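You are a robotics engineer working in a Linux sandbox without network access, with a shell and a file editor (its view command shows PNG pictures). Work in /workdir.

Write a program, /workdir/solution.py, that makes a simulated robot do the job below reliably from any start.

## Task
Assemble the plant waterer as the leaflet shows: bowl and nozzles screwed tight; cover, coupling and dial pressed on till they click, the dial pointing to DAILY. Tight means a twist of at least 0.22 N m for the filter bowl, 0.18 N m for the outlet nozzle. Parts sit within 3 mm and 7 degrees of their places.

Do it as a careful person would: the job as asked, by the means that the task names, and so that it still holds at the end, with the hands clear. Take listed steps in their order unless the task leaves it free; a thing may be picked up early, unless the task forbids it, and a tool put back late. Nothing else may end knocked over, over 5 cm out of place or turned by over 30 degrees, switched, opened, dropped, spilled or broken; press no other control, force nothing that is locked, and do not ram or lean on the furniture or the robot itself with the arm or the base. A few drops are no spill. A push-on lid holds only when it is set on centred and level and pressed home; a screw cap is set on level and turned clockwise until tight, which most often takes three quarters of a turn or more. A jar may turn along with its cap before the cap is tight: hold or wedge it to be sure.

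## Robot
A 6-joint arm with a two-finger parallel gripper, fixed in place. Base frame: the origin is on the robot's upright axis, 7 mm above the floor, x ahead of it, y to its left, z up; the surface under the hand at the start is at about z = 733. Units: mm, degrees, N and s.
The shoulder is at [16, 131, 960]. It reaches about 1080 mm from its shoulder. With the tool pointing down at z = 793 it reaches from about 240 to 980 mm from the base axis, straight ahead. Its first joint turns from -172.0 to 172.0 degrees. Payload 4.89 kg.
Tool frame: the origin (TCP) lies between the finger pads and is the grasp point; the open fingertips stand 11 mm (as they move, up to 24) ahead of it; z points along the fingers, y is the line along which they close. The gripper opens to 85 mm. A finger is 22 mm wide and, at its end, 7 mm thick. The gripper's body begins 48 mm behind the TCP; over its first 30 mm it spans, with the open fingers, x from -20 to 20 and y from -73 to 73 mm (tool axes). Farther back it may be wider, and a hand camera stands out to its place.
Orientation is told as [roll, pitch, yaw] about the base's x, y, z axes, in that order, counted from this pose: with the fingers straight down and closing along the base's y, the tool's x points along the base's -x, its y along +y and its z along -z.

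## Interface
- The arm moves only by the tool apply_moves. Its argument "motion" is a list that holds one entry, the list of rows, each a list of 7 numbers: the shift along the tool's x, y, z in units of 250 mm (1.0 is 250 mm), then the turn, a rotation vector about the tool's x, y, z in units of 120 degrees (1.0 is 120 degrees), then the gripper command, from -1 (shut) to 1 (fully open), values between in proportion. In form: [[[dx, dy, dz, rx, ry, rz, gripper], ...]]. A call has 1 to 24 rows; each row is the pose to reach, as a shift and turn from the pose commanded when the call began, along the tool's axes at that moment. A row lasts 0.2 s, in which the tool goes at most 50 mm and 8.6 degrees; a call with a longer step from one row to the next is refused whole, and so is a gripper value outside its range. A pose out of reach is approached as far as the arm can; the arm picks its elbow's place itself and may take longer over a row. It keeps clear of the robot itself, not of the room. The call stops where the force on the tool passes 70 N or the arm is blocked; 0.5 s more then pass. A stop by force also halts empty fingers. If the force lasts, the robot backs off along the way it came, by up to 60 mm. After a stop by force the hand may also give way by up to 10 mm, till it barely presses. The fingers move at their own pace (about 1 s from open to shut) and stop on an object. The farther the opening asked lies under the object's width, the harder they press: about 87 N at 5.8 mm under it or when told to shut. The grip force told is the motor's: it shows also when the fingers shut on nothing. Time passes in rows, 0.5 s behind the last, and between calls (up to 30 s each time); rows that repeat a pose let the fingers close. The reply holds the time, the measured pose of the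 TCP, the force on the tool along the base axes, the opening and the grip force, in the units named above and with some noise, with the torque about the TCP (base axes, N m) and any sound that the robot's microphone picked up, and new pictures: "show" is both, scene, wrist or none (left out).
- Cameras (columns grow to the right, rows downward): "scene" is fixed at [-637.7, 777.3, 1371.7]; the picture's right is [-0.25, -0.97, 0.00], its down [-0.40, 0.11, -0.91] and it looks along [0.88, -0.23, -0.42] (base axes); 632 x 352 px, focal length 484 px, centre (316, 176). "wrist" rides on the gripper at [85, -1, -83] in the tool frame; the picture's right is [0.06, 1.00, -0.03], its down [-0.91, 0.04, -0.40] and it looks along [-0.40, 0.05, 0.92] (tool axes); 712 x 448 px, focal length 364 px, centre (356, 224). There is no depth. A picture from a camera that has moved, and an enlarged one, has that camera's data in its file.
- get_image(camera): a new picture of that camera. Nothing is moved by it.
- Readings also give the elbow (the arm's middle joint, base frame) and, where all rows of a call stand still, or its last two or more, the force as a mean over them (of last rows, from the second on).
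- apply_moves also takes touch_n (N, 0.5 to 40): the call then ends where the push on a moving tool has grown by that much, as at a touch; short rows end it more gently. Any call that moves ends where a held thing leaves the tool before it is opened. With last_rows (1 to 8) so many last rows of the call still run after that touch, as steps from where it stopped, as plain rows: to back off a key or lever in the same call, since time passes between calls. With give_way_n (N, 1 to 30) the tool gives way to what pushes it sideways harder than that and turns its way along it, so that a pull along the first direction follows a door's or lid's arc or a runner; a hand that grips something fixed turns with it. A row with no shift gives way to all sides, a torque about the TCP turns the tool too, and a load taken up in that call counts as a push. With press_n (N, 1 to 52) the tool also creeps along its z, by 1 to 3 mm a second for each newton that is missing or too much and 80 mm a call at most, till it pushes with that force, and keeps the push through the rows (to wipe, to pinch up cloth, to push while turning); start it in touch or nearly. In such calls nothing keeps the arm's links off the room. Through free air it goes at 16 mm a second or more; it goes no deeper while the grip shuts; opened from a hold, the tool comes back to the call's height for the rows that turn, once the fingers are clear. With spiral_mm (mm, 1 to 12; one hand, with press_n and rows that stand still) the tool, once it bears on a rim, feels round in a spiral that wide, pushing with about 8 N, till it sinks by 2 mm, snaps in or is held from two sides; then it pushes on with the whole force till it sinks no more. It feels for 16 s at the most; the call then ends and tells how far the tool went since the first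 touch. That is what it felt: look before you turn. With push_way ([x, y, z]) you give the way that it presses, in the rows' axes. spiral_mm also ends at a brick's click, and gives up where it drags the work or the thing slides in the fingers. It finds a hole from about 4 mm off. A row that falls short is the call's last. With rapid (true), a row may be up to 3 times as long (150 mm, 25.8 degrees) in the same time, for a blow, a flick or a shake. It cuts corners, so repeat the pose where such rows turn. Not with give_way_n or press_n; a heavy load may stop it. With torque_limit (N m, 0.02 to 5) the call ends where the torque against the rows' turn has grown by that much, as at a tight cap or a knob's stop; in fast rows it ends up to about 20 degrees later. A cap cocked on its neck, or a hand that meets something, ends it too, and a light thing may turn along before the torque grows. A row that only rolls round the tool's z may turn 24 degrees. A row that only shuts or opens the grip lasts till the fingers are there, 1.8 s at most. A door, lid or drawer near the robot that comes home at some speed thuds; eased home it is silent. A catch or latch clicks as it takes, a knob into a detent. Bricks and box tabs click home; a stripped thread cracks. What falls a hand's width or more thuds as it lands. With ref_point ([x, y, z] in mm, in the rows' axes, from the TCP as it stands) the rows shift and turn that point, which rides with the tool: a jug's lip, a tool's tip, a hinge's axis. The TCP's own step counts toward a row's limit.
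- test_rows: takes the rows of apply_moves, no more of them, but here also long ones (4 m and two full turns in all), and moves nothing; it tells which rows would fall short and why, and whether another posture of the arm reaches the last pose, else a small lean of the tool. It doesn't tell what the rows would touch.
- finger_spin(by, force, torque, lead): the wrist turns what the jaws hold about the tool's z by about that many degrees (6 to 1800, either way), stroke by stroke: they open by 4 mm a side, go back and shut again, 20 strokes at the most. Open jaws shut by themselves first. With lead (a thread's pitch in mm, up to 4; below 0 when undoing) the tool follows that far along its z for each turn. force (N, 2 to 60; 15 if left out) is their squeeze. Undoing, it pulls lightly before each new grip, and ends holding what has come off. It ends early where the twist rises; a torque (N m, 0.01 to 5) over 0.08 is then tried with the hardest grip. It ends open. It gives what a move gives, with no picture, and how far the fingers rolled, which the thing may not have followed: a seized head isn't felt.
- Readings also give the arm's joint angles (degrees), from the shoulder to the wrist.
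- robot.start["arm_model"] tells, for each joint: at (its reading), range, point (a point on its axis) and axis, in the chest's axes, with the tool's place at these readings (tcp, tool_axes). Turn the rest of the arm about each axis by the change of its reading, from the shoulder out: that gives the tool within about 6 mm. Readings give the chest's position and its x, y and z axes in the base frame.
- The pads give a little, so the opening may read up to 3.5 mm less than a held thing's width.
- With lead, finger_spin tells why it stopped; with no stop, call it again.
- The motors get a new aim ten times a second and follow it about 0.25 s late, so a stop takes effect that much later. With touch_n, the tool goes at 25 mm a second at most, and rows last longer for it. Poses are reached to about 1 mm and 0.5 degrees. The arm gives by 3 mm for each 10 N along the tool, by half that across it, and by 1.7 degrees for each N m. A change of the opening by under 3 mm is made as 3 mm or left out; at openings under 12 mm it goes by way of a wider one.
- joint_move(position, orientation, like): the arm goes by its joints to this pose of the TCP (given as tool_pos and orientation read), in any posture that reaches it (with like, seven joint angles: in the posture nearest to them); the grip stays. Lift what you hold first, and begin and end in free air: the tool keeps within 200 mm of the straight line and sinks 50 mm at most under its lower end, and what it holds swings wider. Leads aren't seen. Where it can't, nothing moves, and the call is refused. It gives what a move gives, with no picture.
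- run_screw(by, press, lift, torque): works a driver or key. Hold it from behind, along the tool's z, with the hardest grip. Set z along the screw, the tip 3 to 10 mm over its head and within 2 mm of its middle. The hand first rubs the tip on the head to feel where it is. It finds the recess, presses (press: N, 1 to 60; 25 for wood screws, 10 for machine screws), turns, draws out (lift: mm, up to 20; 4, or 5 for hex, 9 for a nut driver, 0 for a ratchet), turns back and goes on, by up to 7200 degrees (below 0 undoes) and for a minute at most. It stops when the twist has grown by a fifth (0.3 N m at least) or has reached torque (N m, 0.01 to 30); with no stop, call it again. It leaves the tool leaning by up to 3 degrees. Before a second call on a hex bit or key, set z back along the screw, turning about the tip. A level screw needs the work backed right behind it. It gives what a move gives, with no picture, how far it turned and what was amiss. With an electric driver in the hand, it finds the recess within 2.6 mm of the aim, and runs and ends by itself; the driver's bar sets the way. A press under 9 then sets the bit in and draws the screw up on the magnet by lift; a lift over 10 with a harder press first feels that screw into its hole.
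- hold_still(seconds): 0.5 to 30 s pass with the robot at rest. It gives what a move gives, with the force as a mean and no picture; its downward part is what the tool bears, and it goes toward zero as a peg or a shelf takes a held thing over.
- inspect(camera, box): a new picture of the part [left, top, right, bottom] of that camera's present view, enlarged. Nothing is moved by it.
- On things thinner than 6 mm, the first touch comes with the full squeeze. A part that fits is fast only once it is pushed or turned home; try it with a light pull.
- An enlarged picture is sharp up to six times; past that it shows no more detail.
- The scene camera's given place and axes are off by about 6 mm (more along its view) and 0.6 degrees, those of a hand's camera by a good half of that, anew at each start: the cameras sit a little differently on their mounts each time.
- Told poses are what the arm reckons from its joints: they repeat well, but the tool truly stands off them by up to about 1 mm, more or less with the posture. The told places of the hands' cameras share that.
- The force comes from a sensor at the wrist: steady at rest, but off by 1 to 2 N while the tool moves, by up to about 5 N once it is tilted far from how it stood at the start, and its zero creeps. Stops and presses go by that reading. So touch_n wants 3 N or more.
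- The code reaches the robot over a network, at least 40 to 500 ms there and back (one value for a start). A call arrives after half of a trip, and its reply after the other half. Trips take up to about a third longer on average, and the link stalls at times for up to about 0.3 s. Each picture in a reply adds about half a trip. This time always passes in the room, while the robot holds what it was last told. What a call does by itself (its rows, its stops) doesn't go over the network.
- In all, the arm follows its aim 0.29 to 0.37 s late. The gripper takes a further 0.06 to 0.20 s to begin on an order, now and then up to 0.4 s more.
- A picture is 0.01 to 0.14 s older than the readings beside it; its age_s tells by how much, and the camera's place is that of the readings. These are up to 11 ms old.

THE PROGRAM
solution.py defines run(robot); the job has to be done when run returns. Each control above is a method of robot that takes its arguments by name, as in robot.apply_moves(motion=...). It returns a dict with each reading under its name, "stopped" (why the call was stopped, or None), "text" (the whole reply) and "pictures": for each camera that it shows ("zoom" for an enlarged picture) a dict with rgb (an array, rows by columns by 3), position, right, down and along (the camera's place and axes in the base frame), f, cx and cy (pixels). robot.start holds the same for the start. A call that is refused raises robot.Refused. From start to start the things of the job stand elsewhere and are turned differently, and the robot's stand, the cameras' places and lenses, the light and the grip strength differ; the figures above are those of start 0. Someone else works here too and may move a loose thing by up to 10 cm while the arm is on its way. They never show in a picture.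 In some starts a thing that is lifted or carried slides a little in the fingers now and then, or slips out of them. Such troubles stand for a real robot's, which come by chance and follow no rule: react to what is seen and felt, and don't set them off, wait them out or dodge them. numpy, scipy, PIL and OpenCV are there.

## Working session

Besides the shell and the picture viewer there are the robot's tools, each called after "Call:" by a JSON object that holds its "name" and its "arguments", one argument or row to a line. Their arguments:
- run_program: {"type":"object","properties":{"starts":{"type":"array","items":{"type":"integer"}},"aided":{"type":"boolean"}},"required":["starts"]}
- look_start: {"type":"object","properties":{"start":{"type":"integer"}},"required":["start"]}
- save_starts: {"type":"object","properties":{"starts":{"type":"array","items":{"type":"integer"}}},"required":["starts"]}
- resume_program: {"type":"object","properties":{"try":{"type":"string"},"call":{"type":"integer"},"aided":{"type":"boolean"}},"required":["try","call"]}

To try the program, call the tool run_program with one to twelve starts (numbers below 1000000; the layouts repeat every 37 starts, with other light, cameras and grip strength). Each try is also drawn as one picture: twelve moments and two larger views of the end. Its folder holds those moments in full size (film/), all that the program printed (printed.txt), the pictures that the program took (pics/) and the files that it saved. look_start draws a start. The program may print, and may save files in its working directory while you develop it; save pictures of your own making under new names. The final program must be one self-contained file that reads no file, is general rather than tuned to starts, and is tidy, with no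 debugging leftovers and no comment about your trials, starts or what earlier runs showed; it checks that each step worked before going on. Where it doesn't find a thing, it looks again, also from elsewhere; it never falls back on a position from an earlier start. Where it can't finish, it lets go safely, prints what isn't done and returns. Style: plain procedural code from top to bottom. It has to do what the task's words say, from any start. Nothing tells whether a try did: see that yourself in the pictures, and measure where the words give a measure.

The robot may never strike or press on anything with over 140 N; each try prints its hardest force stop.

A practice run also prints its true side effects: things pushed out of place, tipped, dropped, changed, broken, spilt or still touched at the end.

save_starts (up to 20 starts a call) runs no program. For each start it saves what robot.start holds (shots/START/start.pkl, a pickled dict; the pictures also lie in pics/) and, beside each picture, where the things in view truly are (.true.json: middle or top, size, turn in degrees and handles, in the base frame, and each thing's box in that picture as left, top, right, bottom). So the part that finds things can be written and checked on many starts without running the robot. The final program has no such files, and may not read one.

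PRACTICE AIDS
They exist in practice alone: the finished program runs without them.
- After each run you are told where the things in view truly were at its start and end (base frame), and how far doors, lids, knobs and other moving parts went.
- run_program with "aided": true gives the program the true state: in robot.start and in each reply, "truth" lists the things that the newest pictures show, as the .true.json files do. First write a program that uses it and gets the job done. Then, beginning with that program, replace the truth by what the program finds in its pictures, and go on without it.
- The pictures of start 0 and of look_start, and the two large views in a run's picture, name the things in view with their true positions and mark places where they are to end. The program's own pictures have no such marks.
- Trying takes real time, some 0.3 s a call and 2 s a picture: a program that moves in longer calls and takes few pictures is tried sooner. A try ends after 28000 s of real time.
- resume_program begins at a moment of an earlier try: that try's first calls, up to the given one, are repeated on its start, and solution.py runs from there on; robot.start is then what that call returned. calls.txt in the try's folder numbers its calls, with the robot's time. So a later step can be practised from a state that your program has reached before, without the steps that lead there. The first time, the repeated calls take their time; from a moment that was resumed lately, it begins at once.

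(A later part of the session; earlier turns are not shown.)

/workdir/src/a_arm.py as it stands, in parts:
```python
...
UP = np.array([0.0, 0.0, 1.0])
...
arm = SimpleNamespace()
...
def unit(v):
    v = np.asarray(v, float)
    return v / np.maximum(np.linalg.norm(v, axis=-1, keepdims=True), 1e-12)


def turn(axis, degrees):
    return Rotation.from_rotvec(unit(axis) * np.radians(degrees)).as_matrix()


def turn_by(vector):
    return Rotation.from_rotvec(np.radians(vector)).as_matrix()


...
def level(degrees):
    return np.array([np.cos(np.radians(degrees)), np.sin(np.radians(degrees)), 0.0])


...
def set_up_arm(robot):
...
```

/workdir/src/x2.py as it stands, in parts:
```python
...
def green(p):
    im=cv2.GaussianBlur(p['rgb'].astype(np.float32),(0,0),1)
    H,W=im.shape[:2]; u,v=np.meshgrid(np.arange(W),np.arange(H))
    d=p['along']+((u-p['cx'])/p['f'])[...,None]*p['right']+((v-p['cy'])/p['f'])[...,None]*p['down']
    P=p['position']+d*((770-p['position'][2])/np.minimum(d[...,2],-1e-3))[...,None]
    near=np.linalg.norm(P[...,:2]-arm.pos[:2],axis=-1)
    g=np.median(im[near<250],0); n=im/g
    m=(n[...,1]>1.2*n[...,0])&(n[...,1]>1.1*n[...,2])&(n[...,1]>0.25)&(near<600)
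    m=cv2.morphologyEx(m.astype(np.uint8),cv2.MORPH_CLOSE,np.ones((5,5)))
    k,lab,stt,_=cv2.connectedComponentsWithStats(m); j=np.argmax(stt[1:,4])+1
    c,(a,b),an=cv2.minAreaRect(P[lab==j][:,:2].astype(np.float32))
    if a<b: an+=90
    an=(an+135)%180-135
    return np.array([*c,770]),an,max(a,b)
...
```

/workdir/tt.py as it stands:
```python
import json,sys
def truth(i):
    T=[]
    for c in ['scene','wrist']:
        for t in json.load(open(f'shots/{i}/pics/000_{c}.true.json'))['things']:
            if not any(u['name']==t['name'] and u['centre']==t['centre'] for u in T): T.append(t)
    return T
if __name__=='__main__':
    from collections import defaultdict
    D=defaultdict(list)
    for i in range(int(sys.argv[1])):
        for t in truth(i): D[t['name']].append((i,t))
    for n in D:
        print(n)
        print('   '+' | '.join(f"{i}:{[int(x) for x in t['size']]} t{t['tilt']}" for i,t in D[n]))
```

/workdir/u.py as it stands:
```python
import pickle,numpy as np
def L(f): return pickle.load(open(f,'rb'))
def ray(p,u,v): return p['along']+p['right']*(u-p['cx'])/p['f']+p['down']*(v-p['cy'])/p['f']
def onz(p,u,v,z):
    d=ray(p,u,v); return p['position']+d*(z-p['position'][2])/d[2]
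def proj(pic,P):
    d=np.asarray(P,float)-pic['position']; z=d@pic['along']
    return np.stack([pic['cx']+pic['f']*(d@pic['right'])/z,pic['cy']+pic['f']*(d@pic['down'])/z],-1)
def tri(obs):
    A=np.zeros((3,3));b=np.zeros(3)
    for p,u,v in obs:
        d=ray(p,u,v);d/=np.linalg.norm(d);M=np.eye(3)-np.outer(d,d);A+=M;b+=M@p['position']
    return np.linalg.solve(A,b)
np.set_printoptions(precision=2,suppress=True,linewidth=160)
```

View /workdir/v/a.png

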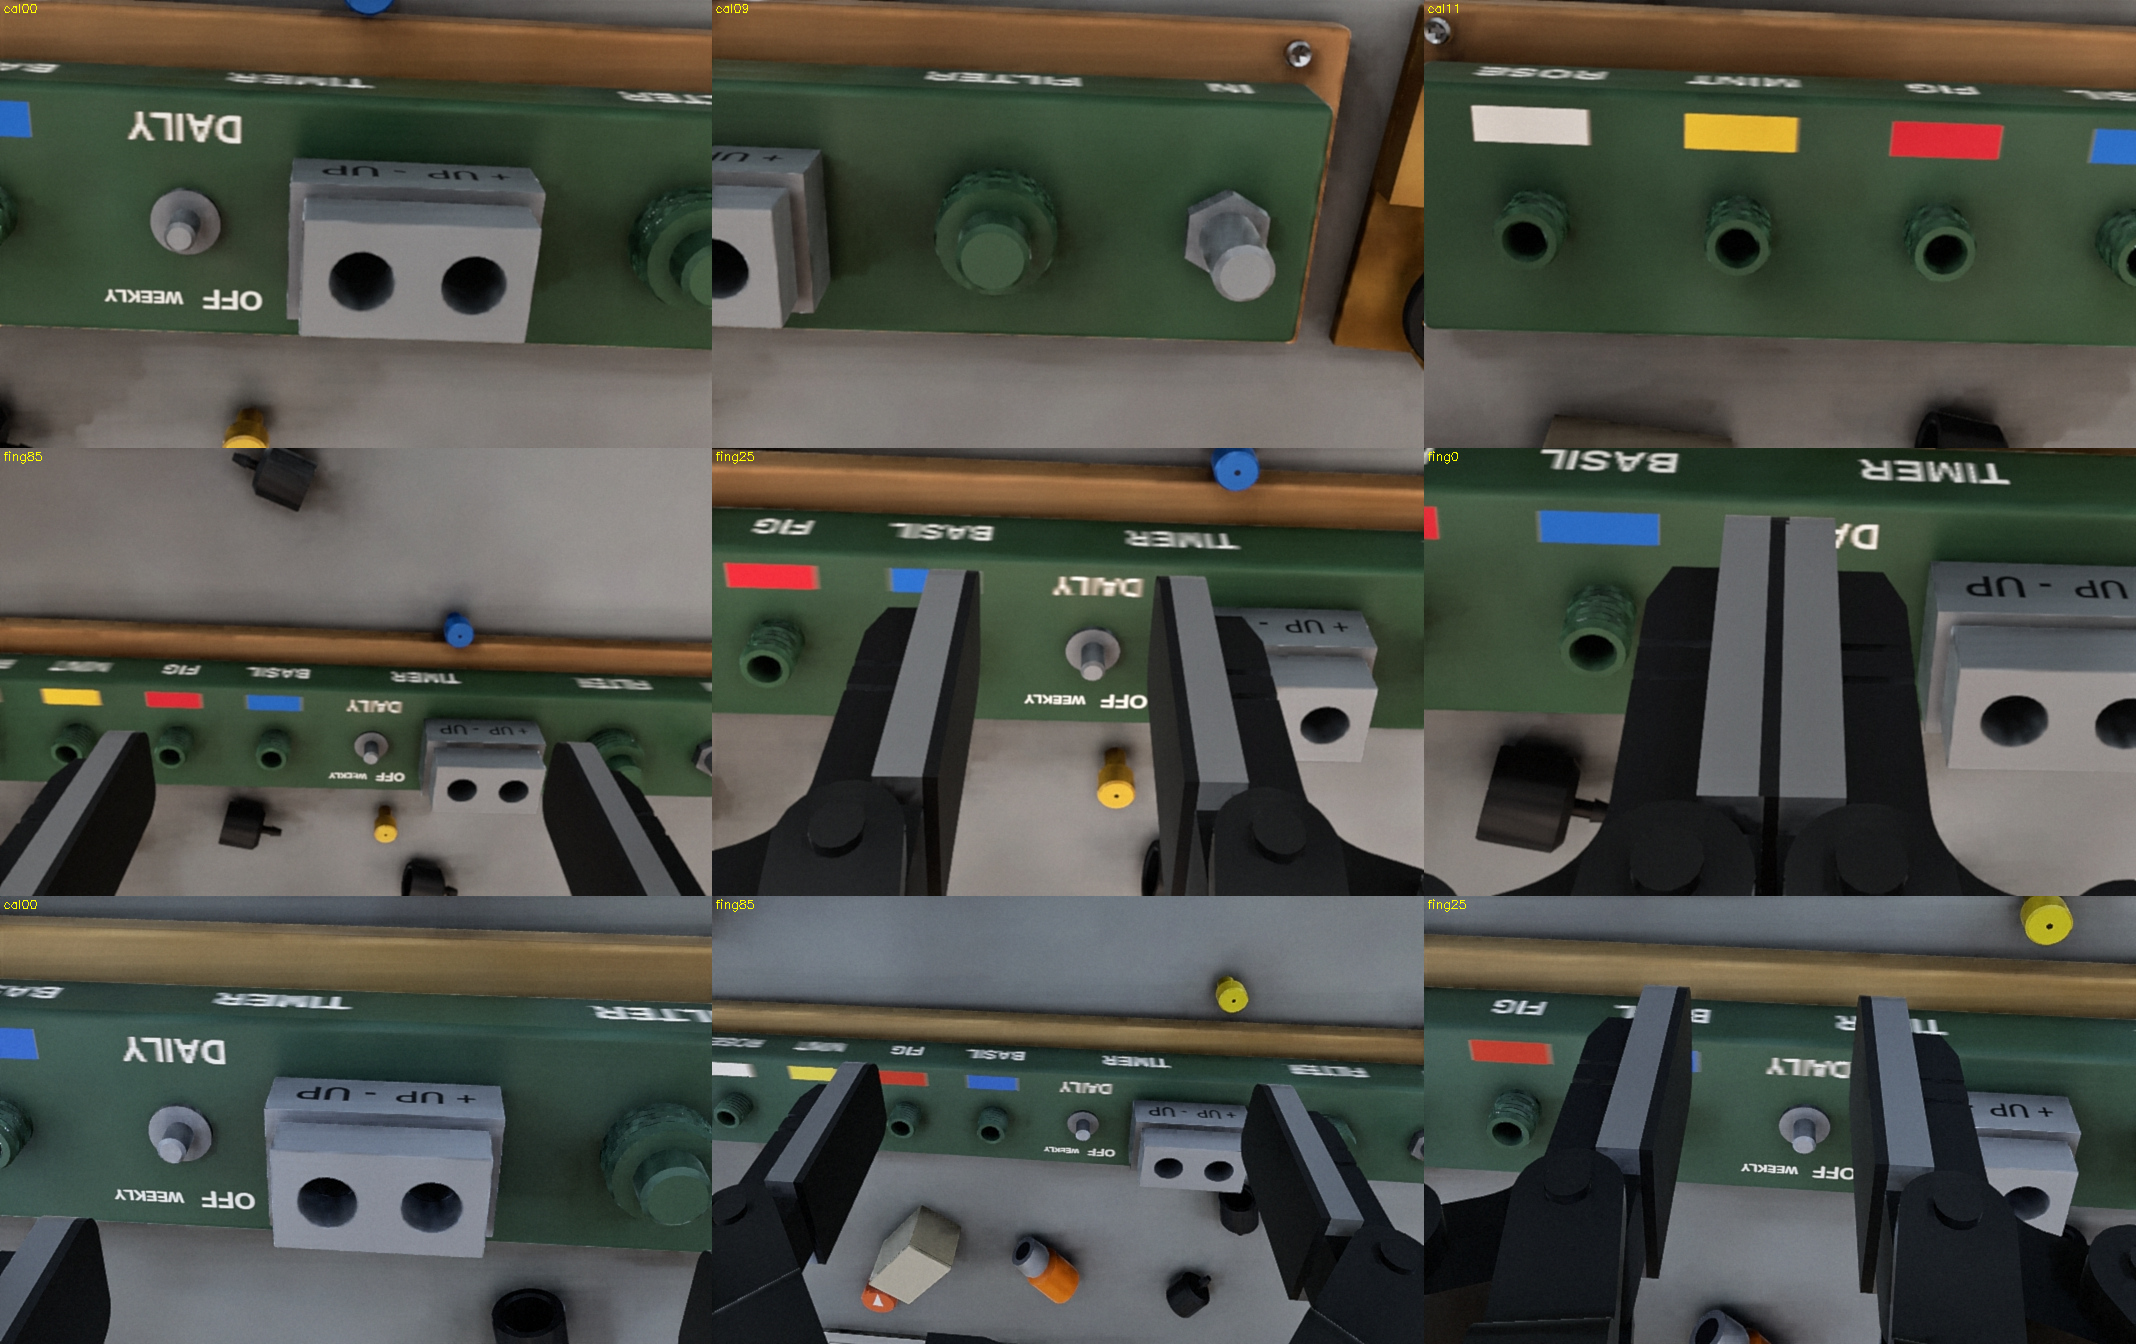

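```bash
cd /workdir; cat > t1.py <<'E'
from u import *
rows=dict(out=0,dial=1,box=2,filt=3,inl=4,rack=5)
def T(n,*pts):
    o=[]
    for x,y in pts:
        k=int(x//570); o.append((L(f'runs/004_start0/{n}{k}.pkl'),(x-570*k)/.8,(y-358*rows[n])/.8))
    return tri(o)
P=dict(
h_minus=T('box',(236,837),(802,922),(1370,952)),h_plus=T('box',(381,841),(948,927),(1515,957)),
out4=T('out',(198,131),(765,183),(1332,202)),out3=T('out',(473,138),(1048,190),(1616,212)),out1=T('dial',(82,488),(651,538),(1222,561)),
washer=T('dial',(358,500),(934,504),(1505,513)),shaft=T('dial',(362,497),(936,541),(1506,558)),
spig=T('filt',(283,1187),(850,1282),(1419,1315)),boss=T('filt',(280,1190),(851,1232),(1420,1249)),
inl=T('inl',(242,1533),(809,1629),(1378,1662)),hexc=T('inl',(243,1480),(814,1493),(1384,1518)),hexb=T('inl',(814,1478),(1384,1497),(243,1482)),
label_a=T('out',(128,26),(686,45),(1251,72)),label_b=T('out',(274,29),(846,50),(1418,79)),
top_a=T('box',(160,755),(723,860),(1290,909)),top_b=T('box',(456,764),(1037,867),(1606,917)),top_c=T('box',(453,926),(1017,984),(1580,996)),top_d=T('box',(158,918),(725,976),(1296,987)),
low_a=T('box',(146,741),(705,786),(1272,824)),low_b=T('box',(465,751),(1053,797),(1627,838)),base_a=T('box',(712,726),(1278,742),(148,741)),
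corner=T('inl',(357,1716),(927,1652),(1497,1627)),corner2=T('out',(26,305),(609,245),(1182,216)),board=T('inl',(387,1777),(961,1618),(1535,1561)),
rack_a=T('rack',(77,1864),(629,1873),(1194,1895)),blk_a=T('rack',(322,1939),(897,1961),(1462,1974)),blk_b=T('rack',(313,2072),(880,2046),(1449,2031)),hole=T('rack',(383,2011),(950,2010),(1518,2007)),
rackbase=T('rack',(71,2041),(652,1982),(1221,1963)),seal=T('rack',(175,1974),(746,1974),(1315,1977)),rib_a=T('rack',(161,1887),(725,1898),(1291,1920)),rib_b=T('rack',(208,1890),(777,1902),(1344,1924)),
dh=T('rack',(417,1800),(862,1801),(1429,1838)),dh2=T('rack',(546,1813),(1017,1814),(1592,1851)))
X=P['out4']-P['inl'];X[2]=0;X/=np.linalg.norm(X);Y=np.cross([0,0,1],X)
o=(P['h_minus']+P['h_plus'])/2;o[2]=733
print(o,np.degrees(np.arctan2(X[1],X[0])))
for k,v in P.items(): print(k,np.array([X,Y,[0,0,1]])@(v-o))
E
python3 t1.py
```

```text
[542.38 446.45 733.  ] -45.23201566745778
h_minus [13.03  0.05 70.15]
h_plus [-13.03  -0.05  70.22]
out4 [260.6   -0.35  52.81]
out3 [208.9   -0.75  52.63]
out1 [108.63   0.11  52.55]
washer [56.47  0.33 40.4 ]
shaft [56.57  0.17 50.32]
spig [-73.19  -0.36  61.39]
boss [-73.22  -0.4   48.18]
inl [-131.65   -0.35   65.49]
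hexc [-131.82  -12.13   42.94]
hexb [-131.77  -12.16   38.6 ]
label_a [275.   -20.55  39.04]
label_b [246.49 -20.94  39.26]
top_a [ 26.75 -14.02  69.82]
top_b [-26.72 -14.4   69.27]
top_c [-27.07  14.75  70.26]
top_d [26.85 14.9  70.41]
low_a [ 30.5  -18.06  55.55]
low_b [-30.41 -18.39  55.65]
base_a [ 30.65 -19.71  39.99]
corner [-156.38   33.8    38.03]
corner2 [293.72  33.94  38.41]
board [-166.68   49.33   11.7 ]
rack_a [-181.83   -1.43   17.78]
blk_a [-255.36   18.84   27.77]
blk_b [-253.85   58.04   26.67]
hole [-274.     39.41   27.05]
rackbase [-178.57   52.48    6.61]
seal [-212.1    30.33   23.56]
rib_a [-207.27    4.61   20.29]
rib_b [-221.51    5.06   20.72]
dh [-256.32  -26.12   20.24]
dh2 [-296.38  -21.45   18.41]
```

```bash
cd /workdir; cat > src/b_cam.py <<'E'


# ---------------------------------------------------------------- pictures

def make_view(picture):
    return SimpleNamespace(
        image=np.asarray(picture["rgb"], np.float32), focal=float(picture["f"]),
        centre=np.array([picture["cx"], picture["cy"]]) - 0.5, told_eye=np.array(picture["position"], float),
        told_axes=np.column_stack([picture["right"], picture["down"], picture["along"]]), width=arm.width)


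def camera(view, error=None):
    """The place and axes of a view's camera, with the measured error of its mount taken out."""
    error = arm.eye_error if error is None else error
    return view.told_eye + view.told_axes @ error[:3], view.told_axes @ turn_by(error[3:])


def project(view, points, error=None):
    eye, axes = camera(view, error)
    local = (np.asarray(points) - eye) @ axes
    return view.centre + view.focal * local[..., :2] / np.maximum(local[..., 2:], 5.0)


def on_level(view, pixels, z):
    """Where the rays through these pixels meet the level plane at height z."""
    eye, axes = camera(view)
    rays = (np.asarray(pixels) - view.centre) / view.focal @ axes[:, :2].T + axes[:, 2]
    return eye + rays * (z - eye[2]) / np.minimum(rays[..., 2:], -1e-3)


def sample(image, pixels):
    pixels = np.asarray(pixels, np.float32)
    return cv2.remap(image, pixels[..., 0], pixels[..., 1], cv2.INTER_LINEAR, borderMode=cv2.BORDER_REPLICATE)


def in_picture(view, pixels, margin=2):
    return np.all((pixels >= margin) & (pixels < np.array(view.image.shape[1::-1]) - margin), axis=-1)


def circle(centre, radius, count=32, axes=np.eye(3)):
    """Points on a circle, each with the circle's direction there."""
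    angles = np.linspace(0, 2 * np.pi, count, endpoint=False)[:, None]
    out = np.cos(angles) * axes[:, 0] + np.sin(angles) * axes[:, 1]
    return np.hstack([centre + radius * out, np.cross(axes[:, 2], out)])


def line(a, b, count=12):
    a, b = np.asarray(a, float), np.asarray(b, float)
    shares = np.linspace(0.08, 0.92, count)[:, None]
    return np.hstack([a + shares * (b - a), np.tile(unit(b - a), (count, 1))])


def edge_pixels(view, edges, error=None):
    pixels = project(view, edges[:, :3], error)
    along = unit(project(view, edges[:, :3] + 0.1 * edges[:, 3:], error) - pixels)
    return pixels, along[:, ::-1] * [1, -1]


def nearest_edges(view, pixels, normals, reach):
    """How far along each normal the plainest edge lies, in pixels, and how plain it is."""
    if not hasattr(view, "tones"):
        view.tones = cv2.GaussianBlur(np.log(view.image + 25), (0, 0), 0.9)
    steps = np.arange(-int(reach) - 2, int(reach) + 3)
    spots = pixels[:, None] + steps[:, None] * normals[:, None]
    along = normals[:, None, ::-1] * [1.5, -1.5]
    profile = sum(sample(view.tones, spots + k * along) for k in (-1, 0, 1)) / 3
    slope = np.linalg.norm(profile[:, 2:] - profile[:, :-2], axis=2)
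    peak = (slope[:, 1:-1] >= slope[:, :-2]) & (slope[:, 1:-1] > slope[:, 2:])
    best = np.argmax(slope[:, 1:-1] * peak * np.exp(-0.7 * (steps[2:-2] / reach) ** 2), axis=1)
    rows = np.arange(len(pixels))
    before, middle, after = (slope[rows, best + k] for k in range(3))
    shift = 0.5 * (before - after) / np.minimum(before - 2 * middle + after, -1e-6)
    return steps[2:-2][best] + np.clip(shift, -0.5, 0.5), middle * peak[rows, best]


def fit_edges(outline, guess, doubt, views, reaches):
    """Adjusts the numbers in guess until outline(numbers, view) lies on the edges in the views.

    outline gives pixels, normals, which of them are in sight and the pixels per mm. doubt tells how far
    each number may be off. Returns the numbers and the share of the outline that lies on an edge.
    """
    guess, doubt = np.array(guess, float), np.array(doubt, float)
    numbers = guess.copy()
    for reach in reaches:
        slopes, gaps, weights, slack = [], [], [], []
        for view in views:
            pixels, normals, seen, zoom = outline(numbers, view)
            seen = seen & in_picture(view, pixels)
            if not seen.any():
                continue
            gap, plainness = nearest_edges(view, pixels[seen], normals[seen], max(2.0, reach * zoom))
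            moved = [np.sum((outline(numbers + nudge, view)[0] - pixels) * normals, axis=1)[seen]
                     for nudge in np.diag(0.01 * doubt)]
            slopes.append(np.transpose(moved) / (0.01 * zoom))
            gaps.append(gap / zoom)
            weights.append(np.clip((plainness - 0.02) / 0.1, 0, 1))
            slack.append(np.full(len(gap), max(0.2, 0.8 / zoom)))
        if not gaps:
            return numbers, 0.0
        slopes, gaps, weights, slack = (np.concatenate(x) for x in (slopes, gaps, weights, slack))
        step = np.zeros(len(numbers))
        for spread in (1.0, 0.6, 0.4, 0.3, 0.25):
            left = gaps - slopes @ step
            trust = weights / (1 + (left / np.maximum(slack, spread * reach)) ** 2) ** 2 / (3 * slack) ** 2
            step = np.linalg.solve(slopes.T @ (slopes * trust[:, None]) + np.eye(len(step)),
                                   slopes.T @ (trust * gaps) - (numbers - guess) / doubt)
        numbers = numbers + step * doubt
    return numbers, float(np.mean((np.abs(gaps - slopes @ step) < 2 * slack) & (weights > 0.2)))
E
cat > dev.py <<'E'
import pickle,glob,sys,time,json,re
import numpy as np
np.set_printoptions(precision=2,suppress=True,linewidth=170)
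for f in sorted(glob.glob('/workdir/src/[a-w]_*.py')): exec(compile(open(f).read(),f,'exec'))
def boot(i): set_up_arm(SimpleNamespace(start=pickle.load(open(f'/workdir/shots/{i}/start.pkl','rb'))))
def V(f):
    p=pickle.load(open(f,'rb')); arm.width=p.get('width') or 0; arm.pos=p['tool_p']; arm.rot=p['tool_R']; v=make_view(p); v.tool=(p['tool_p'],p['tool_R']); v.name=f.split('/')[-1][:-4]; return v
def draw(v,px=None,col=(0,255,255),im=None):
    if im is None: im=np.ascontiguousarray(v.image[:,:,::-1].astype(np.uint8))
    if px is not None:
        for p in px:
            if np.all(np.abs(p)<5000): cv2.circle(im,tuple(int(x) for x in np.round(p*16)),16,col,-1,cv2.LINE_AA,4)
    return im
def grid(ims,cols,out='/workdir/v/a.png',sc=1):
    ims=[cv2.resize(i,None,fx=sc,fy=sc,interpolation=cv2.INTER_AREA) for i in ims]
    H=max(i.shape[0] for i in ims);W=max(i.shape[1] for i in ims)
    M=np.zeros((H*((len(ims)+cols-1)//cols),W*cols,3),np.uint8)
    for k,i in enumerate(ims): M[k//cols*H:k//cols*H+i.shape[0],k%cols*W:k%cols*W+i.shape[1]]=i
    cv2.imwrite(out,M)
E
cat > t2.py <<'E'
exec(open('dev.py').read())
boot(0)
C=np.array([(13.03,70.2,7.5),(-13.03,70.2,7.5),(260.6,52.7,5),(208.9,52.7,5),(158.5,52.7,5),(108.6,52.7,5),(56.5,40.4,9),(56.5,50.3,3.2),(-73.2,61.4,7.7),(-73.2,48.2,15),(-131.7,65.5,6.2)])
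views=[V(f) for f in sorted(glob.glob('runs/005_start0/cal*.pkl'))]+[V(f'runs/004_start0/{n}{k}.pkl') for n in ['out','dial','box','filt','inl'] for k in range(2)]
def outline(n,v):
    c=n[10:].reshape(-1,3); R=turn(UP,n[3])
    E=np.vstack([circle(n[:3]+R@[x,0,z],r) for x,z,r in c])
    px,nm=edge_pixels(v,E,n[4:10])
    return px,nm,np.ones(len(px),bool),v.focal/240
g=np.r_[542.38,446.45,733,-45.23,np.zeros(6),C.ravel()]
d=np.r_[3,3,3,1,3,3,3,.3,.3,.3,np.full(C.size,.01)]
n,q=fit_edges(outline,g,d,views,[5,5,4,3,2,2]);print(n[:10],q)
d[10:]=1; d[11]=.001; d[10]=d[13]=.02
n,q=fit_edges(outline,n,d,views,[1.5,1,.7,.5]);print(n[:10],q);print(n[10:].reshape(-1,3))
for v in views:
    m,q=fit_edges(lambda a,v:outline(np.r_[a,n[2:]],v),n[:2],[1,1],[v],[1,.6]); print(v.name,m-n[:2],round(q,2))
grid([draw(v,outline(n,v)[0]) for v in [views[i] for i in (0,-10,-9,-8,-7,-6,-4,-3,-1)]],3,sc=.9)
E
python3 t2.py
```

```text
[540.78 445.34 731.9  -45.14   0.72  -1.     4.61   0.36  -0.03   0.14] 0.5353535353535354
[540.75 445.37 731.52 -45.13   1.45  -1.2    5.36   0.36  -0.22   0.12] 0.8306587837837838
[[  13.02   70.2     7.23]
 [ -13.02   70.19    7.24]
 [ 260.34   52.73    5.13]
 [ 209.07   52.53    5.42]
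 [ 158.23   53.37    5.29]
 [ 107.59   53.21    5.34]
 [  56.81   40.79    8.95]
 [  56.8    50.71    3.01]
 [ -73.24   61.68    7.32]
 [ -73.18   47.96   14.88]
 [-132.02   65.42    5.86]]
cal00 [-0.15 -0.05] 0.93
cal01 [0.01 0.13] 0.98
cal03 [ 0.13 -0.01] 0.82
cal04 [ 0.06 -0.05] 0.87
cal05 [ 0.28 -0.1 ] 0.86
cal06 [-0.05 -0.11] 0.87
cal07 [-0.01  0.  ] 0.84
cal08 [ 0.06 -0.06] 0.67
cal09 [0.11 0.06] 0.64
cal10 [-0.04 -0.03] 0.76
cal11 [0.04 0.15] 0.85
cal12 [-0.03 -0.06] 0.94
out0 [-0.17 -0.88] 0.94
out1 [-0.07 -0.03] 0.83
dial0 [-0.12  0.17] 0.94
dial1 [0.47 0.51] 0.79
box0 [-0.01  0.08] 0.92
box1 [ 0.22 -0.07] 0.93
filt0 [-0.29  0.05] 0.89
filt1 [ 0.   -0.14] 0.8
inl0 [-0.33  0.11] 0.94
inl1 [-0.   -0.02] 1.0
```

View /workdir/v/a.png

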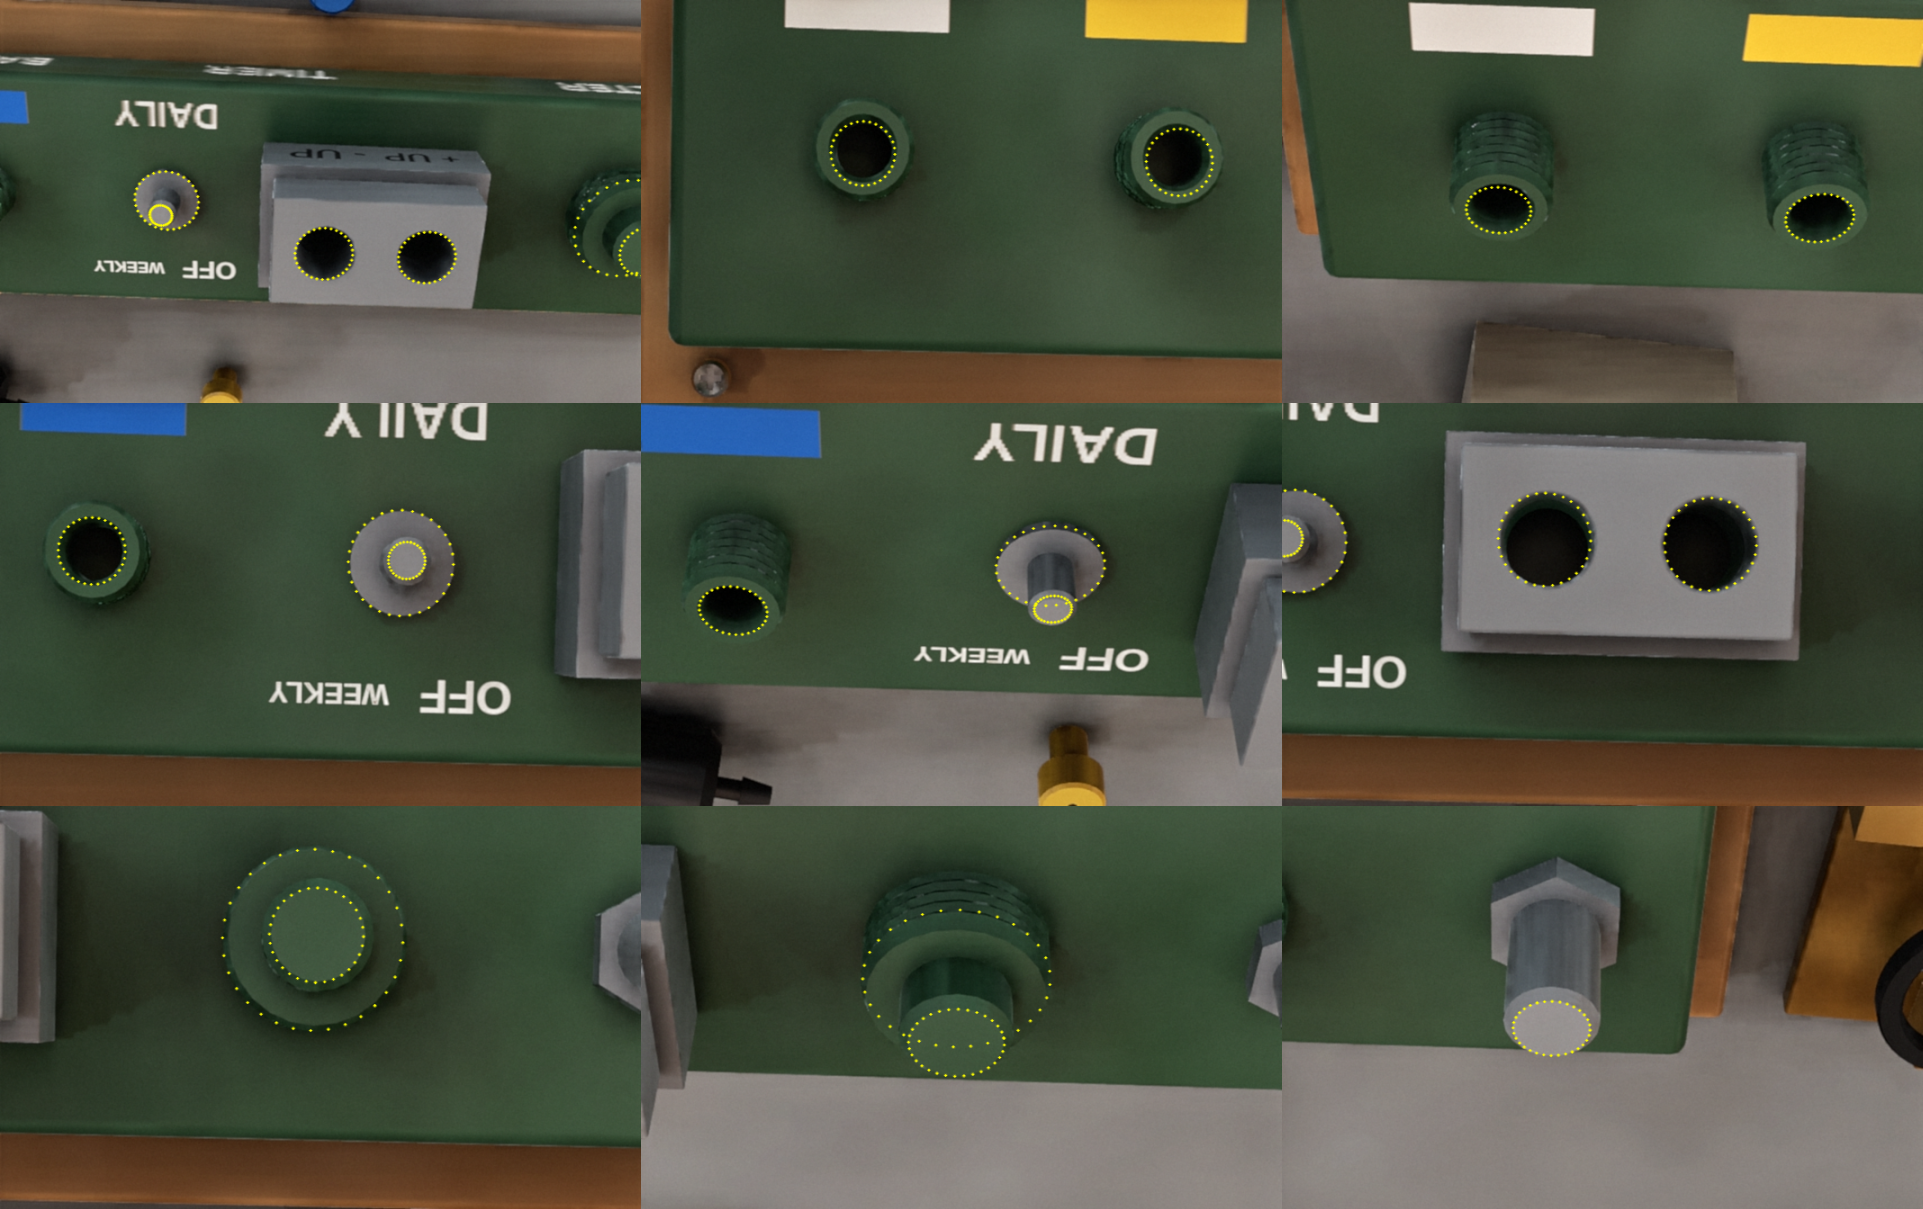

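```bash
cd /workdir
cat > t3.py <<'E'
exec(open('dev.py').read())
ims=[]
for i in range(12):
    boot(i); v=V(f'runs/005_start{i}/over1.pkl')
    im=cv2.GaussianBlur(v.image,(0,0),1)
    g=np.median(im[:280].reshape(-1,3),0); n=np.log((im+8)/(g+8))
    gr=n[...,1]-0.5*(n[...,0]+n[...,2])
    m=(gr>0.08)&(n[...,1]-n[...,0]>0.1)
    m[280:]=0
    k,lab,st,_=cv2.connectedComponentsWithStats(m.astype(np.uint8)); j=np.argmax(st[1:,4])+1
    x=n[lab==j]
    print(i,g,np.percentile(x[:,1]-x[:,0],[10,50,90]),np.percentile(x[:,1]-x[:,2],[10,50,90]),np.percentile(x[:,1],[10,50,90]))
grid([draw(V(f'runs/005_start{i}/sur{k}.pkl')) for i in (3,9) for k in (2,1,0,3,4,5)],3,sc=.9)
E
python3 t3.py
```

```text
0 [129.22 121.81 110.47] [0.18 0.25 0.3 ] [0.18 0.21 0.25] [-0.78 -0.48 -0.34]
1 [111.36 104.37 104.29] [0.14 0.21 0.24] [0.17 0.21 0.25] [-0.55 -0.16 -0.03]
2 [122.18 113.15 113.28] [0.19 0.29 0.36] [0.2  0.24 0.28] [-0.53 -0.28 -0.18]
3 [98.7  92.14 81.91] [0.21 0.27 0.31] [0.09 0.11 0.17] [-0.61 -0.27 -0.14]
4 [ 98.95 108.32 106.59] [0.18 0.26 0.31] [0.1  0.16 0.23] [-0.74 -0.37 -0.24]
5 [105.82 104.78 103.34] [0.17 0.21 0.25] [0.16 0.19 0.22] [-0.56 -0.3  -0.18]
6 [ 96.38 102.14 111.67] [0.22 0.31 0.37] [0.19 0.24 0.3 ] [-0.47 -0.1   0.02]
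7 [84.73 71.52 68.06] [0.19 0.27 0.3 ] [0.13 0.16 0.19] [-0.6  -0.25 -0.13]
8 [135.78 149.86 145.47] [0.17 0.23 0.27] [0.11 0.14 0.17] [-0.6  -0.29 -0.18]
9 [109.88  91.5   94.91] [0.14 0.22 0.26] [0.19 0.23 0.26] [-0.64 -0.31 -0.2 ]
10 [124.33 133.34 142.42] [0.16 0.21 0.25] [0.05 0.08 0.14] [-1.   -0.59 -0.45]
11 [146.21 146.64 145.13] [0.17 0.22 0.25] [0.1  0.14 0.19] [-1.02 -0.54 -0.41]
```

View /workdir/v/a.png

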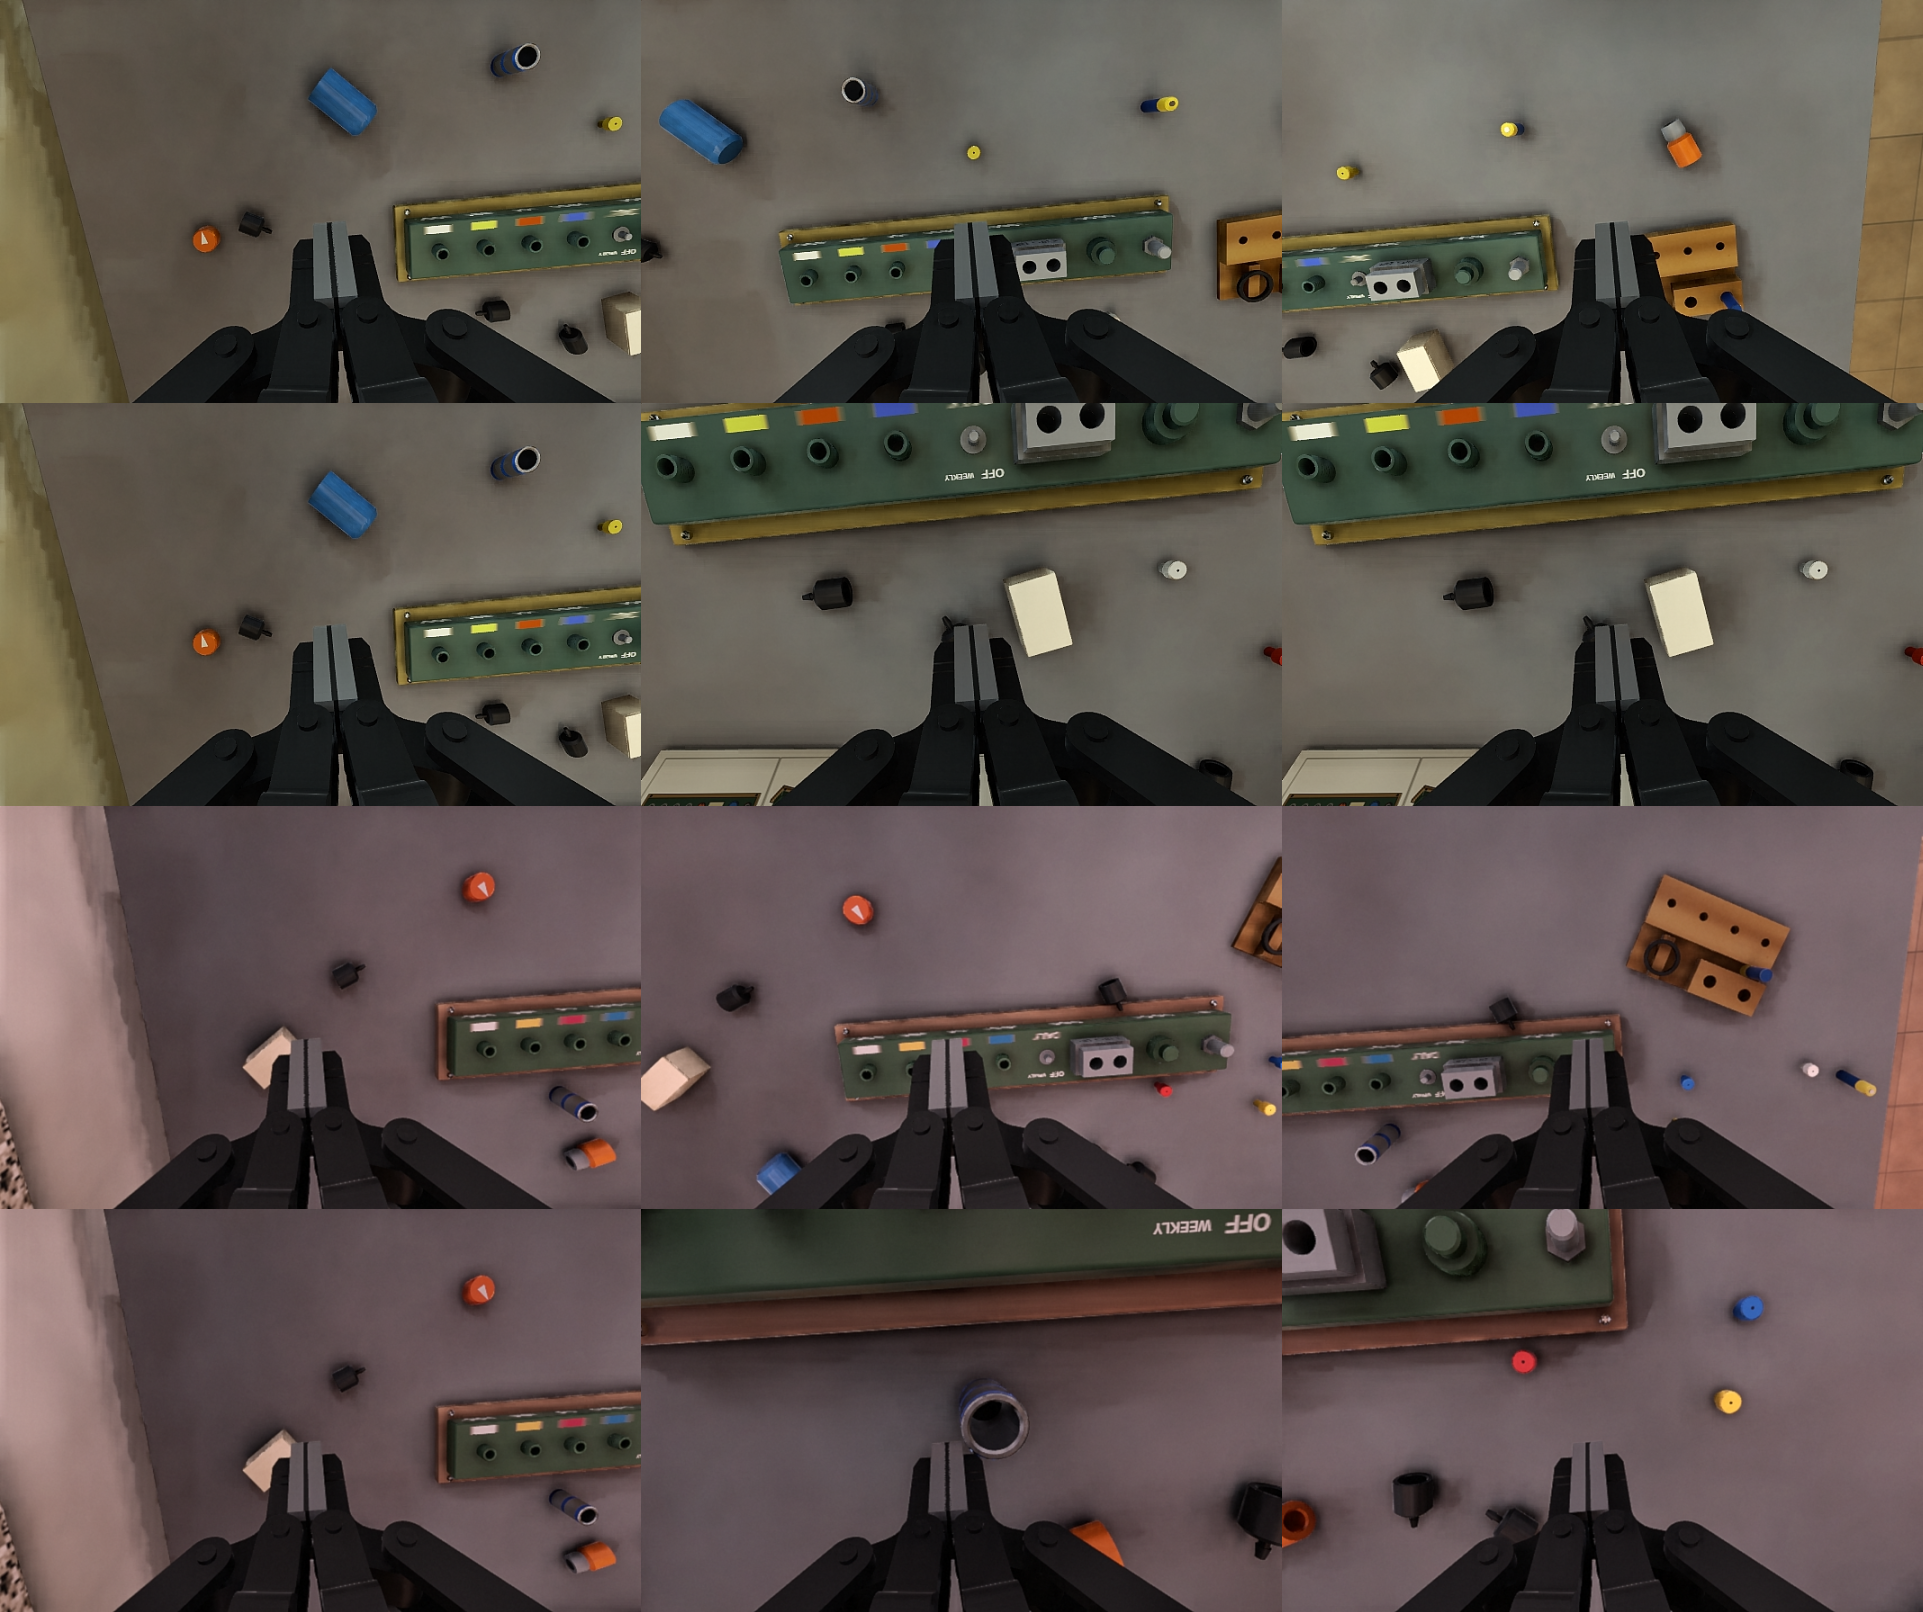

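```bash
cd /workdir; cat > t4.py <<'E'
exec(open('dev.py').read())
from tt import truth
C0=np.array([(13.2,72,7.4),(-13.2,72,7.4),(266,54,5.4),(214,54,5.4),(162,54,5.4),(110,54,5.4),(58,41.5,9.1),(58,52,3.1),(-75,63,7.5),(-135,67,6)])
def rect(x0,x1,y0,y1,z,n=8):
    c=[(x0,y0,z),(x1,y0,z),(x1,y1,z),(x0,y1,z)]
    return np.vstack([line(c[k],c[k-1],n) for k in range(4)])
LINES=np.vstack([rect(-27.5,27.5,-15,15,72),rect(-160,300,-35,35,39,24)]+[rect(x-14.5,x+14.5,-30,-21,40,4) for x in (110,162,214,266)])
def mk(lines):
  def outline(n,v):
    c=n[11:].reshape(-1,3) if len(n)>11 else C0; R=turn(UP,n[3])
    E=np.vstack([circle(np.array([x,0,z]),r,24) for x,z,r in c]+([LINES] if lines else []))
    E=np.hstack([n[:3]+n[4]*E[:,:3]@R.T,E[:,3:]@R.T])
    px,nm=edge_pixels(v,E,n[5:11])
    return px,nm,np.ones(len(px),bool),v.focal*-v.told_axes[2,2]/(v.told_eye[2]-790)
  return outline
def green(v):
    im=cv2.GaussianBlur(v.image,(0,0),1)
    g=np.median(im[:280].reshape(-1,3),0); n=np.log((im+8)/(g+8))
    m=(n[...,1]-0.5*(n[...,0]+n[...,2])>0.08)&(n[...,1]-n[...,0]>0.1); m[280:]=0
    k,lab,st,_=cv2.connectedComponentsWithStats(m.astype(np.uint8)); j=np.argmax(st[1:,4])+1
    P=on_level(v,np.argwhere(lab==j)[:,::-1],775)
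    c,(a,b),an=cv2.minAreaRect(P[:,:2].astype(np.float32))
    if a<b: an+=90
    an=(an+135)%180-135; s=max(a,b)/460
    return np.r_[np.array([*c,775-39*s])-level(an)*70*s,an,s,np.zeros(6)]
out={};dims=[]
for i in range(12):
    boot(i); d=f'runs/005_start{i}/'
    vs=[V(d+'over1.pkl')]; n=green(vs[0]); db=np.r_[8,8,10,2,.03,3,3,3,.3,.3,.3]
    def F(n,vs,re,lines=True):
        g=n.copy(); dd=db.copy()
        if len(vs)<3: dd[5:]*=.01
        return fit_edges(mk(lines),g,dd,vs,re)
    n,q=F(n,vs,[6,4,2]); qs=[q]
    for f in ['over0','cal05','cal00','cal06','cal01','cal03','cal04','cal02','cal07','cal08','cal09','cal10','cal11','cal12']:
        if glob.glob(d+f+'.pkl'): vs.append(V(d+f+'.pkl')); n,q=F(n,vs,[6,3,1.5]); qs.append(q)
    n,q=F(n,vs[2:],[1,.6],False)
    dd=np.r_[db,np.full(C0.size,1.)]; dd[11+1]=dd[11+6]=dd[11+27]=.001
    m,q=fit_edges(mk(False),np.r_[n,C0.ravel()],dd,vs[2:],[1,.6,.5])
    T=truth(i); tz=np.mean([t['foot_top_z'][0] for t in T if 'dripper' in t['name']])
    print(i,m[:5].round(3).tolist(),m[5:11],round(q,2),'dz',round(m[2]-tz,1),len(vs),np.min(qs).round(2)); out[i]=m[:11]; dims.append(m[11:].reshape(-1,3))
print(np.hstack([np.median(dims,0),np.std(dims,0)]))
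pickle.dump(out,open('cal.pkl','wb'))
E
time python3 t4.py
```

```text
0 [540.77, 445.365, 731.286, -45.137, 0.977] [ 1.07 -0.86  6.09  0.45 -0.12  0.13] 0.92 dz -1.7 14 0.78
1 [319.821, 545.172, 736.393, -39.631, 0.949] [ 1.01 -1.24 -2.87  0.1  -0.04  0.16] 0.92 dz -2.6 15 0.81
2 [479.687, 475.297, 733.323, -50.293, 0.979] [ 2.59 -0.77 -0.64 -0.09  0.54  0.02] 0.94 dz -1.7 15 0.8
3 [529.93, 526.226, 735.566, -41.927, 0.944] [-2.25  2.39  9.67 -0.26  0.13 -0.37] 0.91 dz -2.4 15 0.77
4 [443.797, 442.507, 741.435, -50.8, 0.93] [ 1.95 -0.75 -3.44  0.04 -0.23 -0.21] 0.85 dz -1.6 15 0.73
5 [522.733, 564.722, 733.447, -49.422, 0.973] [-2.74 -4.61 -0.12 -0.17  0.09  0.06] 0.93 dz -2.6 15 0.76
6 [379.144, 507.632, 747.26, -46.895, 0.961] [-1.08  1.58 -1.06  0.42 -0.11  0.06] 0.89 dz -1.7 15 0.77
7 [456.843, 501.141, 735.658, -40.222, 0.924] [ 4.72  1.52 -6.43  0.05  0.14 -0.33] 0.92 dz -2.3 15 0.8
8 [412.923, 569.024, 737.228, -43.973, 0.927] [ 0.49 -3.28  7.28  0.23  0.23  0.37] 0.91 dz -0.8 15 0.68
9 [618.394, 434.436, 732.257, -50.265, 0.995] [ 1.38  0.32  0.1  -0.03 -0.18  0.44] 0.91 dz -1.7 14 0.76
10 [462.933, 443.807, 728.143, -45.363, 0.929] [ 1.66  1.57  5.01  0.17 -0.3  -0.17] 0.84 dz -1.9 15 0.73
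11 [398.28, 478.656, 733.08, -40.21, 0.934] [ 2.05 -2.25  4.88 -0.16 -0.26  0.13] 0.9 dz -1.9 15 0.77
[[  12.95   72.      7.48    0.09    0.      0.05]
 [ -13.05   71.96    7.49    0.06    0.12    0.05]
 [ 266.     54.18    5.49    0.      0.16    0.07]
 [ 213.99   54.21    5.5     0.06    0.14    0.06]
 [ 161.96   54.09    5.49    0.13    0.2     0.08]
 [ 109.93   54.23    5.42    0.09    0.08    0.06]
 [  57.95   42.05    9.05    0.09    0.16    0.04]
 [  57.96   52.22    3.03    0.08    0.11    0.03]
 [ -75.03   63.2     7.46    0.04    0.11    0.02]
 [-135.     67.29    5.98    0.      0.15    0.04]]
real	0m32.577s
user	0m36.150s
sys	0m0.187s
```

```bash
cd /workdir; cat > t5.py <<'E'
exec(open('dev.py').read())
cal=pickle.load(open('cal.pkl','rb'))
boot(0); arm.eye_error=cal[0][5:]; s=cal[0][4]; tz=cal[0][2]+2
# orthographic-like resample on the plane through the axis facing the camera, with a mm grid
def card(f,foot,axis,L):
    v=V(f'runs/004_start0/{f}.pkl'); eye,_=camera(v); side=unit(np.cross(axis,eye-foot))
    zz,rr=np.meshgrid(np.arange(-12,78,.125),np.arange(-25,25,.125))
    im=sample(v.image,project(v,foot+s*(zz[...,None]*axis+rr[...,None]*side)))
    im=np.ascontiguousarray((255*(im/255)**.75).astype(np.uint8)[:,:,::-1]); o=im.copy()
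    for z in range(-10,78,5): cv2.line(o,((z+12)*8,0),((z+12)*8,400),(0,255,255),1); cv2.putText(im,str(z),((z+12)*8+1,10),0,.35,(255,255,255))
    for r in range(-20,25,5): cv2.line(o,(0,(r+25)*8),(720,(r+25)*8),(0,255,255),1)
    return cv2.addWeighted(im,.75,o,.25,0)
def lie(f,c,yaw,L,r): a=level(yaw); return card(f,np.array([*c,tz+r*s])-a*L*s/2,a,L)
grid([lie('noz0',(520,269),-66,38,13),lie('coup0',(188,722),5,50,15),lie('bowl0',(886,282),178,68,21),
 card('drip1',np.array([548,693,tz]),UP,21),card('bat11',np.array([293,435,tz]),UP,50),card('scr1',np.array([948,225,tz]),UP,50)],2)
E
python3 t5.py
```

```text
(no output)
```

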